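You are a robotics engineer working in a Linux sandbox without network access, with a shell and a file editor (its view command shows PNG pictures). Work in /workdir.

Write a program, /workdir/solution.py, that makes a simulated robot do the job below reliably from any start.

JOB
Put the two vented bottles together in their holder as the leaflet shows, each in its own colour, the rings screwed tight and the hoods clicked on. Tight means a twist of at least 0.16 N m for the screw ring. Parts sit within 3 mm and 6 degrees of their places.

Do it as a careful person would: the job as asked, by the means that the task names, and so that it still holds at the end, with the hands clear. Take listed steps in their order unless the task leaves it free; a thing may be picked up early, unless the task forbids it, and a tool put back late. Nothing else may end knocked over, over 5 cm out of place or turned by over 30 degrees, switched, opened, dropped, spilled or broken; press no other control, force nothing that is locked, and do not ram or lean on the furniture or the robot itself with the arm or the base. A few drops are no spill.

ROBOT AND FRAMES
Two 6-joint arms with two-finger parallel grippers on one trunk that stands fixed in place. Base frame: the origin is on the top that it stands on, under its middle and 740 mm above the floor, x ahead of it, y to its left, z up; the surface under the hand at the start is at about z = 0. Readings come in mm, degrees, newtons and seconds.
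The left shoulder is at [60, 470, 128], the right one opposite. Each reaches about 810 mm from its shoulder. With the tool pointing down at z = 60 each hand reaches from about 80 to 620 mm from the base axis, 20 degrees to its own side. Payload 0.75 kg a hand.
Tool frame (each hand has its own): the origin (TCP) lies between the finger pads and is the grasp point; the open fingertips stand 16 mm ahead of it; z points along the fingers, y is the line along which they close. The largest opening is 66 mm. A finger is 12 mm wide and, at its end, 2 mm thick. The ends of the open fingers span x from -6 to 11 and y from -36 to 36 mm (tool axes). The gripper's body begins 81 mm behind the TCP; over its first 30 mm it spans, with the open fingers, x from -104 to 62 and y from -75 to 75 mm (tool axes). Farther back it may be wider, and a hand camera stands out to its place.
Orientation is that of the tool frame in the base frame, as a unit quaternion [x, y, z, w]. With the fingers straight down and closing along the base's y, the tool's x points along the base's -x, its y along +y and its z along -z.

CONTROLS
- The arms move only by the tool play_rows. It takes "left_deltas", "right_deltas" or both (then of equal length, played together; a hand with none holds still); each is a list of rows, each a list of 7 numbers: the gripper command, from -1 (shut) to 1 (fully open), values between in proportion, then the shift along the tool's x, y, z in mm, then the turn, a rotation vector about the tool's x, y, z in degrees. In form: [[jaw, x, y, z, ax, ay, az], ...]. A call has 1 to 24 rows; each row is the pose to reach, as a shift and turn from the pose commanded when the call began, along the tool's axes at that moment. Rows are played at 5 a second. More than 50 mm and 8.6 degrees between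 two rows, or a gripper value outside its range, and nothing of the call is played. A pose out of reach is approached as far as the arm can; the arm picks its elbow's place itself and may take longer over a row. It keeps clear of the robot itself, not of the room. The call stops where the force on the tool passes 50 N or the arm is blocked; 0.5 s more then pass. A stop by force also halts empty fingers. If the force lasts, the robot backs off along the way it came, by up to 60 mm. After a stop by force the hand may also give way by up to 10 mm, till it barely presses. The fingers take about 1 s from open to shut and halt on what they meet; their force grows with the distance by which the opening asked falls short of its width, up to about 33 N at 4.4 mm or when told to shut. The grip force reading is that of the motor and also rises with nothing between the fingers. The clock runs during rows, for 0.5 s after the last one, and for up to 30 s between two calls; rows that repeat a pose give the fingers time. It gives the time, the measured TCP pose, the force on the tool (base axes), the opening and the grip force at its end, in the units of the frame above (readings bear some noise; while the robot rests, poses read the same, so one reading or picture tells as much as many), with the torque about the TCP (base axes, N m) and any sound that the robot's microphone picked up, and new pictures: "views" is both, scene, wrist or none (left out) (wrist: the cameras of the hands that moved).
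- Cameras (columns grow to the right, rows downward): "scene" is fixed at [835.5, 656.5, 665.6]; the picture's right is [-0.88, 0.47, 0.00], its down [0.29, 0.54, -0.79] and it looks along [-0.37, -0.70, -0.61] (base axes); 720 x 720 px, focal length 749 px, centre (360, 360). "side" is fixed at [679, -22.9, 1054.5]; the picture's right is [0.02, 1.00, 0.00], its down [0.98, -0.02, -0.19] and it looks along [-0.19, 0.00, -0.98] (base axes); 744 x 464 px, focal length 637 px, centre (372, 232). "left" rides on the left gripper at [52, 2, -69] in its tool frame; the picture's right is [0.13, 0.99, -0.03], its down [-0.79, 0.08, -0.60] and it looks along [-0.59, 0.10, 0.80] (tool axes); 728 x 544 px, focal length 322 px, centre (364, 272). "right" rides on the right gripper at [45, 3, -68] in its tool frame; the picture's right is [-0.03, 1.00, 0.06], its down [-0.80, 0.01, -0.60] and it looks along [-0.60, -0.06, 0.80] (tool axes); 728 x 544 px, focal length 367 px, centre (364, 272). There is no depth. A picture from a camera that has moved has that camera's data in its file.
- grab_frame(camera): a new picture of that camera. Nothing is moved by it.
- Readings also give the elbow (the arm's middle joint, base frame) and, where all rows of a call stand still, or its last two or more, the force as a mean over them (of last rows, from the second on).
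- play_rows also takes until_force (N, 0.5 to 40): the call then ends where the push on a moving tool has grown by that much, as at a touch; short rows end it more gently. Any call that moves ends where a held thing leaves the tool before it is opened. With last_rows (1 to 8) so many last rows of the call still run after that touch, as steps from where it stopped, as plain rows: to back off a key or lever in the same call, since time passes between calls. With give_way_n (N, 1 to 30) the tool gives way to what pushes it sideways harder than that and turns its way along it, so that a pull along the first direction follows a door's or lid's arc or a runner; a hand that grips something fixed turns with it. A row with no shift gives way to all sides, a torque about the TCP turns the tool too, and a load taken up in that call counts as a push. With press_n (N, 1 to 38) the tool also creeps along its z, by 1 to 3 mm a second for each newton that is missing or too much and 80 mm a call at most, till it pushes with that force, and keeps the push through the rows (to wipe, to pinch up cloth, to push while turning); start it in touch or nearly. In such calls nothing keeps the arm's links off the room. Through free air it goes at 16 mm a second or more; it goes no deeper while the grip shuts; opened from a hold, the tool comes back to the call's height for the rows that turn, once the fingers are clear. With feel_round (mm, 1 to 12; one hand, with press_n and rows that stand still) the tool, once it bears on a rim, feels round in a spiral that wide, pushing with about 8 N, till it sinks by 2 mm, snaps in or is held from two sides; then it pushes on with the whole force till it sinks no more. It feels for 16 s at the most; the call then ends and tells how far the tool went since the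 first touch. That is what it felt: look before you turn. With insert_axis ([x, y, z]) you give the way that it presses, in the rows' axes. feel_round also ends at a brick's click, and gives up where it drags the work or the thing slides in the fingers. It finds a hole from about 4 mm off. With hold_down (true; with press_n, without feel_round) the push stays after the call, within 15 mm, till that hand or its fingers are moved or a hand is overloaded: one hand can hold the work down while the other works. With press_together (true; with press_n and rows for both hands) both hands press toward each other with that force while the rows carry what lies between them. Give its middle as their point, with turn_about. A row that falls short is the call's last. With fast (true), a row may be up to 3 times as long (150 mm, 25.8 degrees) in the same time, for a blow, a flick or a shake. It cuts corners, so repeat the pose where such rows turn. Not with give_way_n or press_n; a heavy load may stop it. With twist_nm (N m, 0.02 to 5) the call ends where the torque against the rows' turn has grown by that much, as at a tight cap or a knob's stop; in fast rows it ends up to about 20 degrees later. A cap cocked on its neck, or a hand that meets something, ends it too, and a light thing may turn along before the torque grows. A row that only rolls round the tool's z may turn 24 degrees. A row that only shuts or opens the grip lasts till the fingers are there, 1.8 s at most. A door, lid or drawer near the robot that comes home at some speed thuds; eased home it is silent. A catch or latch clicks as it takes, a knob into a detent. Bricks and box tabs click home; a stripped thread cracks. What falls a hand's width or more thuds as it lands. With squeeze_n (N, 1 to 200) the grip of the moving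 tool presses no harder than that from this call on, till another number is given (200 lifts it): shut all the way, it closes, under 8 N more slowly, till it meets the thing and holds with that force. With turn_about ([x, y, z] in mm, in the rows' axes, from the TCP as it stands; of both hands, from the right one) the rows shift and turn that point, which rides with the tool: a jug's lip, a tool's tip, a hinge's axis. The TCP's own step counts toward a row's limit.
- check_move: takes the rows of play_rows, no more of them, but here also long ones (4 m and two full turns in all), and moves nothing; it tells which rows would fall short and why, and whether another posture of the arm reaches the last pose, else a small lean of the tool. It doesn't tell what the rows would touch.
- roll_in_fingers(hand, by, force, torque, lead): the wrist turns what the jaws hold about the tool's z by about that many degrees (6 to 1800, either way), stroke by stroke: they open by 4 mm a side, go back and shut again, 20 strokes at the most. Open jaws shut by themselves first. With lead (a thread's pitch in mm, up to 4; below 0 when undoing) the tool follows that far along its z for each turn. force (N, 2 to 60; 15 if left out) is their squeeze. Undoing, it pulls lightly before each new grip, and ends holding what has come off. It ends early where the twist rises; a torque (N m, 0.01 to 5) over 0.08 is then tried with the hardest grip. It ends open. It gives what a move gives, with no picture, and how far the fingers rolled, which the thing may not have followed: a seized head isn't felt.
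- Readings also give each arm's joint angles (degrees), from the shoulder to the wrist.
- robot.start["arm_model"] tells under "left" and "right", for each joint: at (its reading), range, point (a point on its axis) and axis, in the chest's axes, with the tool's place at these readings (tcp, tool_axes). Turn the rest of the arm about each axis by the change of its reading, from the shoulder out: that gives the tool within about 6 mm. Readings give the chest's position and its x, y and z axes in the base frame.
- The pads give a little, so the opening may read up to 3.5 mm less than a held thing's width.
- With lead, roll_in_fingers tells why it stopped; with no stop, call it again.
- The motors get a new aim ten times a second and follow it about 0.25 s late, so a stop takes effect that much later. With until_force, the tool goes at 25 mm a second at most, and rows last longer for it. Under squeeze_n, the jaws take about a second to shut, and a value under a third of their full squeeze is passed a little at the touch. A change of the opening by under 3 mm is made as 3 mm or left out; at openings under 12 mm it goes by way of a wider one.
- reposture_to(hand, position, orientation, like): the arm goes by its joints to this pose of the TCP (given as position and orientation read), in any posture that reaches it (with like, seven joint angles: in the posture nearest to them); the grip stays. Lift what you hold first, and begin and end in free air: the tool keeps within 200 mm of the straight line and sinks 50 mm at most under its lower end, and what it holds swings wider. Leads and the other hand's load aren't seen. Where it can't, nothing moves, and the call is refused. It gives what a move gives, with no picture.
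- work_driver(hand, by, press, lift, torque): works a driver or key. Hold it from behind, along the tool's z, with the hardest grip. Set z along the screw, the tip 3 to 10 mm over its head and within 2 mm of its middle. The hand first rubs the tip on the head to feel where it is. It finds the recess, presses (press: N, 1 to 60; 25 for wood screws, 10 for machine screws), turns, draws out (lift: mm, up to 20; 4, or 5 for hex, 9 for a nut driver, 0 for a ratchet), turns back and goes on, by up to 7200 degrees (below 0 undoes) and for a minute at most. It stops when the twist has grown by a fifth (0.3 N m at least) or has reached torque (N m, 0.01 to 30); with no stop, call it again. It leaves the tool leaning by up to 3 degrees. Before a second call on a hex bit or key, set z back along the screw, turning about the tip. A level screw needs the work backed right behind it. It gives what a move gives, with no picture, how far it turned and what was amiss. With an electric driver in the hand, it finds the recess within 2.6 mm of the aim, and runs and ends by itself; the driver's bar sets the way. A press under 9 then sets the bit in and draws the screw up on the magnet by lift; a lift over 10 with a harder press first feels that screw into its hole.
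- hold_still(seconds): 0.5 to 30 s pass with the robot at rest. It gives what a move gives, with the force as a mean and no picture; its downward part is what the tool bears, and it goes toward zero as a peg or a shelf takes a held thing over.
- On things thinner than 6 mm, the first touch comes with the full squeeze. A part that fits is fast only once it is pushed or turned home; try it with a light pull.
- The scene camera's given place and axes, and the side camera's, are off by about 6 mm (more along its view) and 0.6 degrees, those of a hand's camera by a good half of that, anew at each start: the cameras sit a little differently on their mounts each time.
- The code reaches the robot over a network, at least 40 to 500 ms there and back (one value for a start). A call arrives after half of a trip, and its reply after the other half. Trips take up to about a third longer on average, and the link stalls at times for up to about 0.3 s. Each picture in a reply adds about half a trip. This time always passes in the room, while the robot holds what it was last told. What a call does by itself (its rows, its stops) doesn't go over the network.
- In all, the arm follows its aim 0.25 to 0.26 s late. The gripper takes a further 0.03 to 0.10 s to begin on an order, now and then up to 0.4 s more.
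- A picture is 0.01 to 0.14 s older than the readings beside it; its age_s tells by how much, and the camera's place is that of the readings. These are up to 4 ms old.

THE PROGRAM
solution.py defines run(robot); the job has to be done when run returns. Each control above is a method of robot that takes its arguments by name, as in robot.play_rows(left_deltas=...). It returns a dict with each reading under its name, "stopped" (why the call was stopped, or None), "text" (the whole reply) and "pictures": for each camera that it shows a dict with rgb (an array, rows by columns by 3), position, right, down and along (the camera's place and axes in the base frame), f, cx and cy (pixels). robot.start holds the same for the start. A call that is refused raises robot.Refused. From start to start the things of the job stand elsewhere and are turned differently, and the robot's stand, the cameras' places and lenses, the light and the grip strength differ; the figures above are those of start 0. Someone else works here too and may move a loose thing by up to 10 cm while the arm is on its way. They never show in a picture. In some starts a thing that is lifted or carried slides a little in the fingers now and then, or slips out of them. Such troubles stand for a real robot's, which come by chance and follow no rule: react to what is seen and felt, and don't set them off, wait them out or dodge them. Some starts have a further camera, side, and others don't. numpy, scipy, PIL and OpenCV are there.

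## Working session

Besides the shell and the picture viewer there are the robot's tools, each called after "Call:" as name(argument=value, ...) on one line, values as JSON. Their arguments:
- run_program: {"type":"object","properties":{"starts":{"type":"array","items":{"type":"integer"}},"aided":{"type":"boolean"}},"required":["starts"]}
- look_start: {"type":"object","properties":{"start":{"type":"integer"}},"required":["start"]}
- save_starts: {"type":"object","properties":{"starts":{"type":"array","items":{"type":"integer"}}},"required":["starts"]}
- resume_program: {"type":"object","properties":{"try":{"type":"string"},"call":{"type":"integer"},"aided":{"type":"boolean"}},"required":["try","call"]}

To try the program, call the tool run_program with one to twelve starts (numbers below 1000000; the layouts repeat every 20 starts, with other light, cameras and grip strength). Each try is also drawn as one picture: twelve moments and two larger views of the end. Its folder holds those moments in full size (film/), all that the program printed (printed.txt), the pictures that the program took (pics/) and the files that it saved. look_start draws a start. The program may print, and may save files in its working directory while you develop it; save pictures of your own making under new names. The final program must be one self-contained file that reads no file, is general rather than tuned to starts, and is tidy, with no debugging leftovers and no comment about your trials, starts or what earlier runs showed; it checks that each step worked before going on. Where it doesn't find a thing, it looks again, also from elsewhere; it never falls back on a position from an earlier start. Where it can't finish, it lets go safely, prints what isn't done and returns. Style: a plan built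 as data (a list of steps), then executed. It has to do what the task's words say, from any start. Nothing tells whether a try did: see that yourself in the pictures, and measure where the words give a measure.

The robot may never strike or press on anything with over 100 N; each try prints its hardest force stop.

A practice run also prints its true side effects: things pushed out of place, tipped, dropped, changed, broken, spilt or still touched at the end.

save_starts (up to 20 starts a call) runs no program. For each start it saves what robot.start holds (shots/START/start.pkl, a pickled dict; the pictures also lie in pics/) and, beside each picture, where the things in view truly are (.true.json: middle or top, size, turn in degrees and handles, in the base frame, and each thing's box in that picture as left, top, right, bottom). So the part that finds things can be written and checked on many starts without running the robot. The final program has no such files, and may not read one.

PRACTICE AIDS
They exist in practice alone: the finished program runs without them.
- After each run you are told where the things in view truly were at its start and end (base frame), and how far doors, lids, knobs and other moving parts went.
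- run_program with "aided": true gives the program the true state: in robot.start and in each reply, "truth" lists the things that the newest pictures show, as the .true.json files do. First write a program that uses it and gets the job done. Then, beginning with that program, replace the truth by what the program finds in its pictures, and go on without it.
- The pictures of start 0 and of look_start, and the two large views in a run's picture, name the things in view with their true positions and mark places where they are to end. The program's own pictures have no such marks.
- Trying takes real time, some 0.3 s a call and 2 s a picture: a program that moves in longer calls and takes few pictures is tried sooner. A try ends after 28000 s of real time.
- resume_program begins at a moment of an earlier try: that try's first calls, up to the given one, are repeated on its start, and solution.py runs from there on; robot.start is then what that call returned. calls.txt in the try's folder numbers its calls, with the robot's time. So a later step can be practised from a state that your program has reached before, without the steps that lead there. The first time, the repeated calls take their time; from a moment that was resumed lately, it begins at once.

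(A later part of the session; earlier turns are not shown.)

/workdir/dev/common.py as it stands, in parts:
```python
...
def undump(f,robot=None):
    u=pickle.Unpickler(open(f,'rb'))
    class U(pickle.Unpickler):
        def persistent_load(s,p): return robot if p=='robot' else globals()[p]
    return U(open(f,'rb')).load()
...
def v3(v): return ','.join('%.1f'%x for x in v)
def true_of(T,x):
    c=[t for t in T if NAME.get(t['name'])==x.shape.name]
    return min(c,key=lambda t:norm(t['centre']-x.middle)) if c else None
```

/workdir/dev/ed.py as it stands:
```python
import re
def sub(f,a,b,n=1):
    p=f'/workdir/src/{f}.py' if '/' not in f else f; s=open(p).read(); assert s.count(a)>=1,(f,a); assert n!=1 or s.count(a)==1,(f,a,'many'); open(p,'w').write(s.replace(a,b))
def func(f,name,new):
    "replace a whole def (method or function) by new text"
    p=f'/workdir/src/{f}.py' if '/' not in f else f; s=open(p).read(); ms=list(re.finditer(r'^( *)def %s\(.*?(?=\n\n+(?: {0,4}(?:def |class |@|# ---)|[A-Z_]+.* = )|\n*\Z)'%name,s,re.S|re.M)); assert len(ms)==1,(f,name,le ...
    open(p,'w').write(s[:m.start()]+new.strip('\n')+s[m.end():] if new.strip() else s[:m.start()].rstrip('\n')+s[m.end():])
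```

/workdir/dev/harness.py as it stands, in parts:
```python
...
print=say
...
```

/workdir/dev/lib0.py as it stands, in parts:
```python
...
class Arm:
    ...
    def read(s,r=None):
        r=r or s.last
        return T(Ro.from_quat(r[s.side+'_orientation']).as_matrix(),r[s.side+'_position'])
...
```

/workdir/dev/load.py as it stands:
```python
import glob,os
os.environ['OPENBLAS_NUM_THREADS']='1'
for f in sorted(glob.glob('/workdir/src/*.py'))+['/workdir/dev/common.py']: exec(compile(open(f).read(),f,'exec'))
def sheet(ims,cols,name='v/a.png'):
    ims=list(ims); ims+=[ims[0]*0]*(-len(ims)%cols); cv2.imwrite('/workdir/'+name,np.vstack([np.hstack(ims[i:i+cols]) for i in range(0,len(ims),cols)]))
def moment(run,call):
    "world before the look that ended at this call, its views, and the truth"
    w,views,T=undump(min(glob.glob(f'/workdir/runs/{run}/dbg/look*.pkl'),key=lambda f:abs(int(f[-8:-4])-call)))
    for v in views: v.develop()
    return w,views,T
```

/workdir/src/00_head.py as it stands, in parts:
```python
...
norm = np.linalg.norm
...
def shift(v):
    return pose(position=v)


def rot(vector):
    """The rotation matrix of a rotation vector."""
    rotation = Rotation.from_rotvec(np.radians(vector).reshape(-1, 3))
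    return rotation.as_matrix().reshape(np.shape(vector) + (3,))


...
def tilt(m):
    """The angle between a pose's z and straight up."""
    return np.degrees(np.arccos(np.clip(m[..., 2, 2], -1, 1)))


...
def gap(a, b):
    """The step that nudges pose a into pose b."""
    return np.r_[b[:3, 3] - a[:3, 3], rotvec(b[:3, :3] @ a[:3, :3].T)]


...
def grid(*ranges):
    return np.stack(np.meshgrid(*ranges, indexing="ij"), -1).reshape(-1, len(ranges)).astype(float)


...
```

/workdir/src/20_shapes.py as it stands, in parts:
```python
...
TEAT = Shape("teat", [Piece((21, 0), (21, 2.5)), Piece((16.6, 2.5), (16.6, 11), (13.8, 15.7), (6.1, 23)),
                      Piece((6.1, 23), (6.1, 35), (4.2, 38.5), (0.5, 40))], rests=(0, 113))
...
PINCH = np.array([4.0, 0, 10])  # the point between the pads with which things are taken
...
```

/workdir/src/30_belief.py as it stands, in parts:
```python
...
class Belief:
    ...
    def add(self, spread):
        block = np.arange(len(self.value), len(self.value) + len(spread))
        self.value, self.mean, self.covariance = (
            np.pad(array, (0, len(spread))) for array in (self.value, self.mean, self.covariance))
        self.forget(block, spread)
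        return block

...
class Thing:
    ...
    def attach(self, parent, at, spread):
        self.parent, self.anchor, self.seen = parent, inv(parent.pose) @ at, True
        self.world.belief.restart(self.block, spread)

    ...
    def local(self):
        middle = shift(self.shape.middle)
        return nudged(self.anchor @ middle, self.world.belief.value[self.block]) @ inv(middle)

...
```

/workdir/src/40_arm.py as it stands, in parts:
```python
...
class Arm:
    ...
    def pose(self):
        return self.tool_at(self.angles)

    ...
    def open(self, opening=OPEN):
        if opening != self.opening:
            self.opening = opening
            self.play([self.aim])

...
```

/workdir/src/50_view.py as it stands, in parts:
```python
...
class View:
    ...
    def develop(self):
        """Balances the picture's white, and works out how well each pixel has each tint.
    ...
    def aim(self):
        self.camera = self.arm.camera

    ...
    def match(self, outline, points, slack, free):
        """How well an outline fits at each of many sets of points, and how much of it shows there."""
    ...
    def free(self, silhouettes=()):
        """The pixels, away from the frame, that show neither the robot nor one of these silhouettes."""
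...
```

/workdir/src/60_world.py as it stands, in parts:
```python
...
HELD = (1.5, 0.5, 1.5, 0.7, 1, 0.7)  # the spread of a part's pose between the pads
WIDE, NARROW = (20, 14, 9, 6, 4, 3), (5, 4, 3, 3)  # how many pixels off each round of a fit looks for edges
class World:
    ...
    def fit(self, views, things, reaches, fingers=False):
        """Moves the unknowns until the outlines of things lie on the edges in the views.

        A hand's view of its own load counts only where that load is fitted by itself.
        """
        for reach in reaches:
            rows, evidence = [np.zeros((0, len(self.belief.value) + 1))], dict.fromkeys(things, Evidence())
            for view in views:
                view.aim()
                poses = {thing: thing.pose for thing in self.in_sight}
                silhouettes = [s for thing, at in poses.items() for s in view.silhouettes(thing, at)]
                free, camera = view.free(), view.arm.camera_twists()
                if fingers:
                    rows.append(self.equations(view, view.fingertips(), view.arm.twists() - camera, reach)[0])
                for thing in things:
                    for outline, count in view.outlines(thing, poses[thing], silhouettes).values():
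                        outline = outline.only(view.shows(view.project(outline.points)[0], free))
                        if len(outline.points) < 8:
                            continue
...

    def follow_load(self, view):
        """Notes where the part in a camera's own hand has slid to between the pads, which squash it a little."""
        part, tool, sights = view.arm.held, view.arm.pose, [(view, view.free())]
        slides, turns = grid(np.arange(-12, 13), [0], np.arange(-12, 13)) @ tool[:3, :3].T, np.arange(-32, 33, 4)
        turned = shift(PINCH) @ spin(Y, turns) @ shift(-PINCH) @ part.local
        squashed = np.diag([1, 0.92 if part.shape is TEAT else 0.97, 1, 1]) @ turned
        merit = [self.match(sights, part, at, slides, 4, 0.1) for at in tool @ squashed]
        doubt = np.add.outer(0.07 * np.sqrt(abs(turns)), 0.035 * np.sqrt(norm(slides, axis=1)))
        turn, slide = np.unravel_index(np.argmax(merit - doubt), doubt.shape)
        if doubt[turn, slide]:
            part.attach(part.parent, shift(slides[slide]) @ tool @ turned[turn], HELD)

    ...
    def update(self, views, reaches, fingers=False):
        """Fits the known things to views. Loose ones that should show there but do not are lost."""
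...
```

View /workdir/v/a.png

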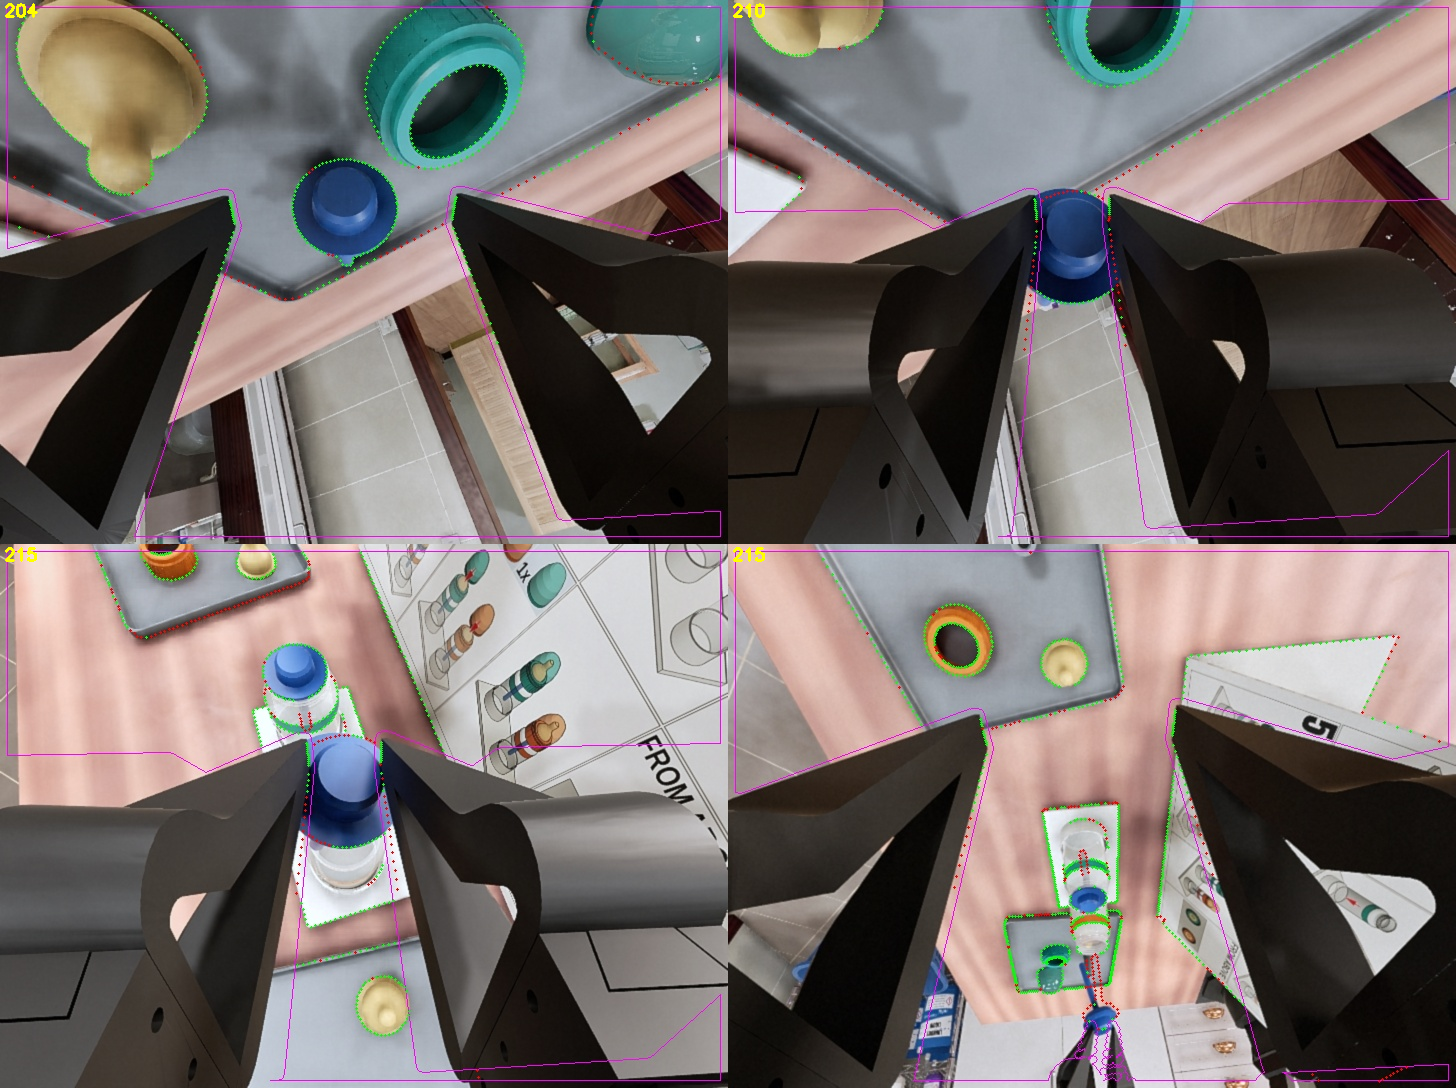

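```bash
cd /workdir && cat > dev/carry.py <<'E'
"carry.py RUNGLOB [shape]: replays each look with a held part; error of the part relative to holder/bottle, before -> after"
from load import *
import collections
E=collections.defaultdict(list)
for d in sorted(glob.glob('/workdir/runs/'+sys.argv[1])):
    L=open(d+'/my.txt').read().split('\n'); held=False; calls=[]
    for l in L:
        if ' == ' in l: fit='fit the' in l
        if '  shut' in l and fit: held=True
        if 'fits' in l or 'MISFIT' in l or 'Trouble' in l or ' == ' in l: held=False
        if held and '  look' in l: calls.append(int(l.split()[0]))
    for n in calls:
        w,views,T=undump(d+'/dbg/look%04d.pkl'%n); arm=next((a for a in w.arms if a.held),None)
        if not arm or len(views)<2 or (sys.argv[2:] and arm.held.shape.name not in sys.argv[2:]): continue
        for v in views: v.develop(); v.aim()
        p=arm.held; l0=p.local
        if 'old' in os.environ: [w.follow_load(v) for v in views if v.arm.held]
        else: w.follow_load(arm,views)
        jump=norm(gap(l0,p.local)); w.update(views,WIDE)
        t=true_of(T,p); ref=min((x for x in w.in_sight if x is not p and true_of(T,x)),key=lambda x:norm(x.middle-p.middle))
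        e=p.middle-t['centre']-(ref.middle-true_of(T,ref)['centre']); E[p.shape.name].append(norm(e[:2]))
        if jump>.5 or norm(e)>3.5: print(d[-11:],n,p,'jump %.0f'%jump,'err',v3(e),'t%.0f/%d'%(tilt(p.pose),t['tilt']),'%.2f'%p.evidence.support)
print({k:'%d rms %.2f'%(len(v),np.sqrt(np.mean(np.square(v)))) for k,v in E.items()})
E
cd dev; (old=1 python3 carry.py '020_start*' > /tmp/a.txt 2>&1 & old=1 python3 carry.py '024_start*' > /tmp/b.txt 2>&1; wait); cat /tmp/a.txt /tmp/b.txt; cd ..; python3 - <<'E'
import sys; sys.path.insert(0,'dev')
from ed import *
func('60_world','follow_load','''
    def follow_load(self, arm, views):
        """Notes how a held part has slid or tipped between the pads, which squash it a little."""
        part, tool, sights = arm.held, arm.pose, [(view, view.free()) for view in views]
        slides = grid(np.arange(-12, 13), [0], np.arange(-12, 13)) @ tool[:3, :3].T
        turns = grid(np.arange(-32, 33, 4), np.arange(-16, 17, 4)) @ [Y, np.cross(Y, part.local[:3, 2])]
        turned = pose(rot(turns), PINCH) @ shift(-PINCH) @ part.local
        squashed = np.diag([1, 0.92 if part.shape is TEAT else 0.97, 1, 1]) @ turned
        merit = [sum(self.match([sight], part, at, slides, 4, 0.1) for sight in sights) for at in tool @ squashed]
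        doubt = np.add.outer(0.07 * np.sqrt(norm(turns, axis=1)), 0.035 * np.sqrt(norm(slides, axis=1)))
        turn, slide = np.unravel_index(np.argmax(merit - doubt * len(views) ** 0.5), doubt.shape)
        if doubt[turn, slide]:
            part.attach(arm, shift(slides[slide]) @ tool @ turned[turn], HELD)
''')
sub('60_world','''        for view in views:
            if view.arm.held:
                self.follow_load(view)
''','''        for arm in arms:
            if arm.held:
                self.follow_load(arm, views)
''')
E
cd dev; time (python3 carry.py '020_start*' > /tmp/a.txt 2>&1 & python3 carry.py '024_start*' > /tmp/b.txt 2>&1; wait); echo NEW; cat /tmp/a.txt /tmp/b.txt
```

```text
020_start29 424 orange ring jump 0 err 0.7,-4.0,2.1 t2/2 0.71
020_start31 374 orange ring jump 0 err 0.2,-60.1,1.2 t1/32 0.36
020_start31 380 orange ring jump 0 err 0.3,-40.4,1.5 t1/29 0.41
020_start33 209 blue vent jump 0 err -0.2,-3.7,1.2 t1/1 0.28
{'bottle': '54 rms 1.11', 'vent': '54 rms 1.21', 'teat': '54 rms 1.09', 'ring': '53 rms 9.99', 'hood': '54 rms 0.93'}
024_start42 160 orange bottle jump 0 err 0.0,-0.6,-42.1 t1/180 0.99
024_start42 166 orange bottle jump 0 err -0.4,0.5,-42.2 t0/179 1.00
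024_start42 172 orange bottle jump 0 err -0.4,0.7,-42.2 t0/179 1.00
024_start43 130 orange bottle jump 0 err 1.0,2.4,-2.4 t0/1 0.80
024_start43 215 blue vent jump 0 err -8.0,-2.4,-6.3 t0/13 0.26
024_start44 563 teal hood jump 0 err -2.7,3.3,-0.9 t2/1 0.37
024_start45 137 teal bottle jump 0 err 1.0,-1.6,-4.1 t0/0 0.73
024_start52 378 latex teat jump 0 err 1.9,-11.9,-0.7 t1/1 0.30
024_start52 382 latex teat jump 0 err 1.9,-10.8,2.5 t0/0 0.39
024_start52 389 latex teat jump 0 err 1.7,-13.7,-2.0 t1/8 0.24
024_start54 187 blue vent jump 0 err 2.2,-4.9,-2.5 t4/2 0.50
024_start54 191 blue vent jump 0 err 1.7,-3.2,-1.6 t0/4 0.66
{'bottle': '60 rms 1.05', 'vent': '43 rms 2.09', 'teat': '33 rms 3.89', 'ring': '30 rms 1.14', 'hood': '27 rms 1.07'}
NEW
020_start21 227 latex teat jump 1 err 0.4,-0.5,-2.3 t1/0 0.48
020_start21 232 latex teat jump 1 err 0.3,-0.7,-1.3 t1/1 0.47
020_start21 502 teal hood jump 1 err 0.2,1.0,0.5 t1/2 0.47
020_start26 77 teal bottle jump 3 err -0.3,1.4,-2.0 t0/0 0.96
020_start26 269 teal ring jump 3 err 0.1,0.3,-0.7 t2/2 0.82
020_start26 486 teal hood jump 1 err -0.7,0.0,-1.8 t1/1 0.55
020_start26 521 teal hood jump 1 err 0.3,1.2,0.9 t1/5 0.47
020_start27 85 teal bottle jump 3 err 1.2,-0.4,-1.2 t1/0 0.57
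020_start27 114 orange bottle jump 1 err -0.6,-0.2,-2.4 t0/0 1.00
020_start27 333 teal ring jump 1 err 0.4,-0.9,-0.1 t2/1 0.76
020_start27 588 orange hood jump 3 err 0.6,1.5,-0.5 t1/1 0.64
020_start27 592 orange hood jump 1 err 0.2,0.3,-0.0 t2/0 0.66
020_start28 259 blue vent jump 1 err -0.8,0.5,-0.4 t1/1 0.88
020_start28 380 latex teat jump 1 err -0.1,-1.0,0.2 t0/0 0.34
020_start28 404 orange ring jump 1 err -0.5,-0.6,-0.7 t1/1 0.66
020_start28 493 teal ring jump 2 err -0.5,-0.0,-0.7 t1/1 0.72
020_start28 593 orange hood jump 1 err 0.7,0.5,-0.4 t1/0 0.70
020_start29 251 latex teat jump 1 err -0.4,1.6,-0.9 t3/1 0.76
020_start29 424 orange ring jump 0 err 0.7,-4.0,2.1 t2/2 0.71
020_start30 80 teal bottle jump 5 err 1.1,-0.1,-2.6 t0/1 0.98
020_start30 117 orange bottle jump 3 err 0.0,0.7,-2.2 t0/0 0.81
020_start30 283 teal ring jump 1 err -0.1,-0.9,-0.3 t1/1 0.84
020_start30 490 teal hood jump 1 err -0.9,0.8,-0.2 t1/1 0.57
020_start30 528 teal hood jump 1 err 0.2,0.4,0.2 t1/2 0.52
020_start31 84 teal bottle jump 4 err 0.4,1.2,-2.1 t0/1 0.93
020_start31 180 blue vent jump 1 err 0.1,-2.1,0.5 t0/0 0.80
020_start31 374 orange ring jump 0 err 0.2,-60.1,1.2 t1/32 0.36
020_start31 380 orange ring jump 0 err 0.3,-40.4,1.5 t1/29 0.41
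020_start32 258 latex teat jump 2 err -0.5,-0.5,0.2 t1/1 0.55
020_start32 322 teal ring jump 2 err -0.3,0.3,0.6 t1/1 0.73
020_start32 327 teal ring jump 1 err -0.4,-0.5,0.2 t0/1 0.84
020_start32 420 orange ring jump 1 err 0.3,0.1,0.2 t1/1 0.74
020_start32 527 teal hood jump 2 err -0.1,0.4,0.0 t1/0 0.53
020_start33 104 teal bottle jump 2 err -0.3,-0.1,-1.3 t0/0 0.99
020_start33 135 orange bottle jump 3 err 0.5,0.3,-1.8 t1/1 0.63
020_start33 209 blue vent jump 0 err -0.2,-3.7,1.2 t1/1 0.28
020_start33 438 orange ring jump 1 err -0.1,-1.2,-0.1 t0/0 0.90
020_start33 615 orange hood jump 2 err 1.5,-0.7,-1.5 t1/0 0.64
{'bottle': '54 rms 1.11', 'vent': '54 rms 1.21', 'teat': '54 rms 1.06', 'ring': '53 rms 9.99', 'hood': '54 rms 0.97'}
024_start42 77 teal bottle jump 1 err -0.9,0.6,-1.4 t1/0 0.79
024_start42 160 orange bottle jump 2 err -0.2,-0.1,-42.0 t1/180 0.98
024_start42 166 orange bottle jump 0 err -0.4,0.5,-42.2 t0/179 1.00
024_start42 172 orange bottle jump 0 err -0.4,0.7,-42.2 t0/179 1.00
024_start43 86 teal bottle jump 3 err -0.0,-0.2,-2.6 t0/0 0.81
024_start43 123 orange bottle jump 6 err 0.4,2.5,-2.3 t1/1 0.97
024_start43 130 orange bottle jump 3 err 1.0,3.0,-2.3 t0/1 0.92
024_start43 215 blue vent jump 15 err -0.4,-2.1,-2.2 t9/13 0.38
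024_start44 147 orange bottle jump 4 err -0.4,1.1,-2.0 t0/1 0.85
024_start44 179 blue vent jump 3 err 0.3,1.5,-0.7 t0/1 0.53
024_start44 214 blue vent jump 1 err 0.2,-1.0,1.3 t1/2 0.47
024_start44 280 latex teat jump 2 err 0.7,0.2,-1.2 t0/0 0.59
024_start44 307 latex teat jump 1 err 0.2,-0.2,-0.4 t1/1 0.56
024_start44 318 latex teat jump 2 err -2.5,-0.1,-0.9 t1/1 0.64
024_start44 469 orange ring jump 1 err 0.4,-0.1,-2.1 t1/0 0.48
024_start44 563 teal hood jump 0 err -2.7,3.3,-0.9 t2/1 0.37
024_start44 623 orange hood jump 2 err 0.2,0.4,-0.9 t1/2 0.66
024_start45 137 teal bottle jump 0 err 1.0,-1.6,-4.1 t0/0 0.73
024_start52 148 orange bottle jump 2 err 1.3,-0.8,-1.5 t2/3 0.99
024_start52 378 latex teat jump 1 err 1.7,-10.9,2.8 t0/1 0.41
024_start52 382 latex teat jump 0 err 1.9,-10.8,2.5 t0/0 0.39
024_start52 389 latex teat jump 1 err 1.9,-13.5,0.8 t1/8 0.43
024_start52 429 teal ring jump 1 err 0.1,0.7,1.1 t1/1 0.87
024_start52 432 teal ring jump 1 err -0.1,0.8,0.9 t0/1 0.88
024_start52 538 orange ring jump 2 err -0.9,-0.2,0.4 t1/1 0.74
024_start54 93 teal bottle jump 3 err -0.8,0.9,-1.7 t0/0 0.91
024_start54 121 orange bottle jump 3 err 0.4,0.7,-1.9 t0/1 1.00
024_start54 187 blue vent jump 0 err 2.2,-4.9,-2.5 t4/2 0.50
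024_start54 191 blue vent jump 0 err 1.7,-3.2,-1.6 t0/4 0.66
024_start54 250 latex teat jump 3 err -0.2,0.6,1.3 t0/0 0.37
024_start54 280 latex teat jump 4 err 1.5,-2.0,-4.3 t0/1 0.41
024_start56 82 teal bottle jump 2 err 0.8,0.4,-2.3 t1/0 0.73
024_start56 117 orange bottle jump 2 err -1.2,0.5,-2.4 t0/0 0.99
024_start56 122 orange bottle jump 2 err -1.0,0.4,-3.0 t0/1 1.00
024_start56 149 blue vent jump 3 err 0.3,0.7,-2.0 t1/1 0.67
024_start56 252 latex teat jump 5 err 0.6,0.1,-3.8 t0/1 0.47
024_start56 346 teal ring jump 2 err 0.2,-1.4,-0.0 t1/0 0.85
024_start56 361 teal ring jump 1 err -0.1,-2.1,-1.1 t2/1 0.90
024_start56 573 teal hood jump 3 err 2.4,3.6,-0.8 t0/2 0.71
024_start58 79 teal bottle jump 3 err 0.1,0.6,-1.3 t0/0 0.91
024_start58 86 teal bottle jump 2 err 0.8,0.7,-1.2 t0/0 0.86
024_start58 90 teal bottle jump 1 err 0.1,-0.4,-1.5 t2/2 0.86
024_start58 275 teal ring jump 2 err 0.0,-1.5,-0.2 t1/2 0.89
024_start58 282 teal ring jump 1 err -0.1,-0.8,0.2 t1/1 0.78
024_start58 377 orange ring jump 2 err -0.3,0.9,-0.4 t1/1 0.88
024_start58 515 teal hood jump 1 err -0.1,-0.2,-0.0 t2/2 0.55
024_start58 524 teal hood jump 1 err -0.2,0.7,-0.6 t3/2 0.53
024_start59 78 teal bottle jump 2 err -0.0,-0.5,-2.0 t1/1 0.75
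024_start59 91 teal bottle jump 2 err -0.4,0.1,-2.7 t2/1 0.79
024_start59 113 orange bottle jump 3 err -0.5,-1.0,-1.9 t1/0 0.58
{'bottle': '60 rms 1.10', 'vent': '43 rms 1.71', 'teat': '33 rms 3.78', 'ring': '30 rms 1.17', 'hood': '27 rms 1.33'}
real	4m27.197s
user	7m21.685s
sys	0m6.406s
```

```bash
cd /workdir && wc -l src/* && cat build.sh
```

```text
  120 src/00_head.py
   59 src/10_kin.py
  105 src/20_shapes.py
  143 src/30_belief.py
  238 src/40_arm.py
  255 src/50_view.py
  332 src/60_world.py
  113 src/70_planner.py
  468 src/80_job.py
   62 src/90_plan.py
 1895 total
#!/bin/bash
cd /workdir
if [ -z "$1" ]; then cat src/*.py > solution.py; else cat src/*.py dev/common.py dev/harness.py dev/$1.py > solution.py; fi
if [ -n "$2" ]; then echo "RESUME=('$2',$3)" >> solution.py; fi
python3 -m py_compile solution.py
```

```bash
cd /workdir && cat src/00_head.py src/10_kin.py src/20_shapes.py
```

```text
"""Puts two vented bottles together in their holder.

The hands' cameras are matched against the outlines of the known shapes. That gives the places of
the things and, at the same time, the errors of the arms. Lengths are in mm and angles in degrees.
Poses are 4 x 4 matrices in the base frame, or stacks of them.
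"""
import copy
import itertools
from dataclasses import dataclass
from functools import partial
from typing import Callable

import cv2
import numpy as np
from scipy.spatial import cKDTree
from scipy.spatial.transform import Rotation


class Trouble(Exception):
    """A step did not work out."""


# ---------------------------------------------------------------- geometry

X, Y, Z = np.eye(3)
norm = np.linalg.norm


def unit(v):
    return v / np.maximum(norm(v, axis=-1, keepdims=True), 1e-9)


def ramp(value, zero, one):
    return np.clip((value - zero) / (one - zero), 0, 1)


def pose(rotation=np.eye(3), position=(0, 0, 0)):
    m = np.zeros(np.broadcast_shapes(np.shape(rotation)[:-2], np.shape(position)[:-1]) + (4, 4))
    m[..., :3, :3], m[..., :3, 3], m[..., 3, 3] = rotation, position, 1
    return m


def shift(v):
    return pose(position=v)


def rot(vector):
    """The rotation matrix of a rotation vector."""
    rotation = Rotation.from_rotvec(np.radians(vector).reshape(-1, 3))
    return rotation.as_matrix().reshape(np.shape(vector) + (3,))


def rotvec(m):
    return np.degrees(Rotation.from_matrix(m[..., :3, :3]).as_rotvec())


def spin(axis, degrees):
    return pose(rot(np.multiply.outer(degrees, axis)))


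def inv(m):
    back = m[..., :3, :3].swapaxes(-1, -2)
    return pose(back, -(back @ m[..., :3, 3:])[..., 0])


def apply(m, points):
    offset = m[..., :3, 3] if np.ndim(points) == 1 else m[..., None, :3, 3]
    return points @ m[..., :3, :3].swapaxes(-1, -2) + offset


def tilt(m):
    """The angle between a pose's z and straight up."""
    return np.degrees(np.arccos(np.clip(m[..., 2, 2], -1, 1)))


def bearing(v):
    return np.degrees(np.arctan2(v[..., 1], v[..., 0]))


def levelled(m):
    """The nearest pose whose z points straight up."""
    return pose(rot(unit(np.cross(m[:3, 2], Z)) * tilt(m)) @ m[:3, :3], m[:3, 3])


def nudged(m, step):
    """A pose shifted by the first half of a step and turned about its origin by the second."""
    return pose(rot(step[..., 3:]) @ m[:3, :3], m[:3, 3] + step[..., :3])


def gap(a, b):
    """The step that nudges pose a into pose b."""
    return np.r_[b[:3, 3] - a[:3, 3], rotvec(b[:3, :3] @ a[:3, :3].T)]


def squared_up(axes, position):
    """The pose that has these rounded axes."""
    u, _, v = np.linalg.svd(np.transpose(axes))
    return pose(u @ v, position)


def hinges(axes, pivots):
    """As columns, the twists of one degree about each axis."""
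    return np.radians(np.c_[np.cross(pivots, axes), axes]).T


def nudge_twists(frame, pivot):
    """As columns, the twists of a nudge in a frame's axes."""
    axes = frame[:3, :3].T
    return np.c_[np.c_[axes, np.zeros((3, 3))].T, hinges(axes, pivot)]


def grid(*ranges):
    return np.stack(np.meshgrid(*ranges, indexing="ij"), -1).reshape(-1, len(ranges)).astype(float)


def eased(rows):
    """Shares of a way that would take so many rows at full pace, with a gentle start and end."""
    return (1 - np.cos(np.linspace(0, np.pi, int(rows * np.pi / 2) + 2)[1:, None])) / 2


# ---------------------------------------------------------------- kinematics

class Chain:
    """A six-joint arm with a ball wrist. Its angles are zero with the arm stretched along x."""

    AXES = (Z, Y, Y, X, Y, X)
    TOOL = pose(np.array([-Z, Y, X]).T)

    def __init__(self, model, chest):
        self.real = [i for i, (low, high) in enumerate(model["range"]) if high > low]
        points, axes, at, ranges = (np.array(model[key])[self.real]
                                    for key in ("point", "axis", "at", "range"))
        self.shoulder = points[1] + chest
        self.upper, self.fore = norm(points[2] - points[1]), norm(points[4] - points[2])
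        self.hand = norm(model["tcp"] - points[4])
        angles = self.solve(squared_up(model["tool_axes"], model["tcp"] + chest))
        self.sign = np.sign((self.joints(angles)[0] * axes).sum(1))
        self.zero = angles - self.sign * at
        self.low, self.high = np.sort(ranges.T * self.sign + self.zero, 0)

    def from_reading(self, reading):
        return np.array(reading)[self.real] * self.sign + self.zero

    def to_reading(self, angles):
        reading = np.zeros(7)
        reading[self.real] = (angles - self.zero) * self.sign
        return reading.tolist()

    def frames(self, angles):
        """The frame at the far end of each link."""
        frame, frames = shift(self.shoulder), []
        lengths = (0, self.upper, self.fore, 0, 0, self.hand)
        for axis, angle, length in zip(self.AXES, np.moveaxis(angles, -1, 0), lengths):
            frame = frame @ spin(axis, angle) @ shift(X * length)
            frames.append(frame)
        return frames

    def joints(self, angles):
        """The axes of the joints, and a point on each."""
        frames = self.frames(angles)
        return (np.array([frame[:3, :3] @ axis for frame, axis in zip(frames, self.AXES)]),
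                np.array([self.shoulder] + [frame[:3, 3] for frame in frames[:-1]]))

    def tool(self, angles):
        return self.frames(angles)[-1] @ self.TOOL

    def solve(self, tool):
        """The angles that give a tool pose with the elbow up, or come near it with the elbow at 10."""
        x, y, z = np.moveaxis(apply(tool, -Z * self.hand) - self.shoulder, -1, 0)
        cosine = (x * x + y * y + z * z - self.upper ** 2 - self.fore ** 2) / (2 * self.upper * self.fore)
        waist, elbow = np.arctan2(y, x), np.arccos(np.clip(cosine, -1, np.cos(np.radians(10))))
        lift = (np.arctan2(-z, np.hypot(x, y))
                - np.arctan2(self.fore * np.sin(elbow), self.upper + self.fore * np.cos(elbow)))
        forearm = spin(Z, np.degrees(waist)) @ spin(Y, np.degrees(lift + elbow))
        r = np.moveaxis(inv(forearm) @ tool @ inv(self.TOOL), (-2, -1), (0, 1))
        wrist = np.arctan2(r[1, 0], -r[2, 0]), np.arccos(np.clip(r[0, 0], -1, 1)), np.arctan2(r[0, 1], r[0, 2])
        return np.degrees(np.stack([waist, lift, elbow, *wrist], -1))


# ---------------------------------------------------------------- shapes

CIRCLE = apply(spin(Z, np.arange(0.1, 360, 7.5)), X)


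class Piece:
    """A convex solid: a profile of (radius, height) turned about z, and pulled apart by a stretch.

    A bore (radius, floor) hollows it from above. A backdrop never hides another piece.
    """

    def __init__(self, *profile, tint=None, stretch=(0, 0), place=np.eye(4), bore=None, backdrop=False):
        self.tint, self.stretch, self.bore, self.backdrop = tint, stretch, bore, backdrop
        self.into = inv(place)
        self.points = apply(place, np.concatenate(
            [CIRCLE * radius + np.sign(CIRCLE) * (*stretch, 0) + Z * height for radius, height in profile]))
        corners = np.array([(0, profile[0][1]), *profile, (0, profile[-1][1])], float)
        self.normals = unit(np.diff(corners, axis=0)[:, ::-1] * (1, -1))
        self.offsets = (self.normals * corners[:-1]).sum(1)

    def distance(self, points):
        local = apply(self.into, points)
        radius, height = norm(np.maximum(abs(local[:, :2]) - self.stretch, 0), axis=1), local[:, 2]
        distance = (self.normals @ [radius, height] - self.offsets[:, None]).max(0)
        if self.bore:
            distance = np.maximum(distance, np.minimum(self.bore[0] - radius, height - self.bore[1]))
        return distance


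class Border:
    """A circle (radius, height) where a tint begins, on a face with the given outward direction."""

    def __init__(self, at, toward, outward, tint=None, centre=(0, 0, 0)):
        self.tint = tint
        self.points = CIRCLE * at[0] + Z * at[1] + centre
        self.toward = CIRCLE * toward[0] + Z * toward[1]
        self.outward = CIRCLE * outward[0] + Z * outward[1]


class Shape:
    """A kind of thing at its nominal size, with the tilts at which it can rest on a table."""

    def __init__(self, name, pieces, borders=(), rests=(0,), scales=True):
        self.name, self.pieces, self.borders, self.rests, self.scales = name, pieces, borders, rests, scales
        self.points = np.concatenate([piece.points for piece in pieces])
        self.height = self.points[:, 2].max()
        self.middle = Z * self.height / 2
        self.extent = norm(self.points - self.middle, axis=1).max()
        self.radius = norm(self.points[:, :2], axis=1).max()
        self.round = not any(any(piece.stretch) for piece in pieces)

    def resting(self, rest, scale):
        """Its pose when it rests at a tilt on z = 0, with its middle over the origin."""
        lying = spin(Y, rest) @ shift(-self.middle * scale)
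        return shift(-Z * apply(lying, self.points * scale)[:, 2].min()) @ lying

    def attitudes(self, rests, scale):
        """Its resting poses, turned in all the ways that can be told apart."""
        for rest in rests:
            yaws = np.arange(0, 360, 15 if rest % 180 else 360) if self.round else np.arange(50, 131, 4)
            yield from spin(Z, yaws) @ self.resting(rest, scale)


TRAY_FLOOR, TRAY_RIM, PLATE = 3.5, 11.0, 6.0
WELL_OFFSET, WELL_FLOOR, WELL_WALL = 57.0, 8.0, 29.2
SOCKET = (0, 50, 0)
LEAFLET_FACE = shift((0, -96, 5)) @ spin(X, 60) @ shift(Y * 155)

BOTTLE = Shape("bottle", [Piece((24, 0), (26.7, 3), (26.7, 75), (21.2, 86), bore=(18, 2), tint="clear"),
                          Piece((21.2, 86), (21.2, 99), bore=(18, 2), tint="clear")],
               [Border((27, 64.5), (0, 1), (1, 0)), Border((27, 76), (0, -1), (1, 0))], rests=(0, 90, 180))
VENT = Shape("vent", [Piece((3, 0), (3.85, 2), (3.85, 66)), Piece((15.8, 66), (16.7, 67.2), (17.1, 72)),
                      Piece((20.9, 72), (20.9, 74.4)), Piece((12, 74.4), (11.3, 83.8), (9.8, 85.8))],
             rests=(0, 76, 86, 134, 180))
TEAT = Shape("teat", [Piece((21, 0), (21, 2.5)), Piece((16.6, 2.5), (16.6, 11), (13.8, 15.7), (6.1, 23)),
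                      Piece((6.1, 23), (6.1, 35), (4.2, 38.5), (0.5, 40))], rests=(0, 113))
RING = Shape("ring", [Piece((26.2, 0), (26.3, 15.5), (22.4, 21), bore=(17, -99))],
             [Border((17.2, 21), (1, 0), (0, 1)), Border((23, 0), (1, 0), (0, -1))], rests=(0, 90, 180))
HOOD = Shape("hood", [Piece((25.4, 0), (24.9, 10), (24.3, 17), (23.2, 23), (21.6, 28), (19, 33.3),
                            (15.3, 37.1), (7, 39.6), (0.5, 40))], rests=(0, 100, 140, 180))
HOLDER = Shape("holder", [Piece((3, 0), (3, PLATE), stretch=(102, 45), backdrop=True)]
               + [Piece((30.6, PLATE), (30.6, 32), place=shift(X * x), bore=(27.6, WELL_FLOOR), tint="clear")
                  for x in (-WELL_OFFSET, WELL_OFFSET)])
TRAY = Shape("tray", [Piece((12, 0), (14, TRAY_RIM), stretch=(126, 86), bore=(11, TRAY_FLOOR), backdrop=True),
                      Piece((7, 3), (7, 49), place=shift(SOCKET), tint="clear")])
LEAFLET = Shape("leaflet", [Piece((1, 0), (1, 2), stretch=(209, 95), backdrop=True),
                            Piece((1, -2), (1, 0), stretch=(209, 142), place=LEAFLET_FACE, backdrop=True)],
                scales=False)

OPEN, TIP = 66.0, 16.4  # the widest opening, and the z of the fingertips
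PINCH = np.array([4.0, 0, 10])  # the point between the pads with which things are taken
# Cuts through a finger: z, least x, greatest x, thickness.
FINGER = np.array([(TIP, -1.3, 8.6, 2), (-42, -11, 23.5, 15), (-58, -14, 38, 36), (-81, -14, 44, 42)])
# Balls that cover the gripper's body, the box on its back and the wrist: x, y, z, radius.
PALM = np.array([*((x, y, -102, 23) for x in (-10, 15, 40) for y in (-54, -27, 0, 27, 54)),
                 (-55, 0, -125, 30), (-85, 0, -115, 36), (0, 0, -145, 38), (0, 0, -190, 38)], float)


def finger_cuts(opening, sign, z):
    """For each z, six points round one finger, in the tool frame."""
    low, high, thick = (np.interp(-z, -FINGER[:, 0], column) for column in FINGER.T[1:])
    return np.stack([np.c_[x, sign * (opening / 2 + y), z]
                     for x in (low, (low + high) / 2, high) for y in (0 * thick, thick)], 1)
```

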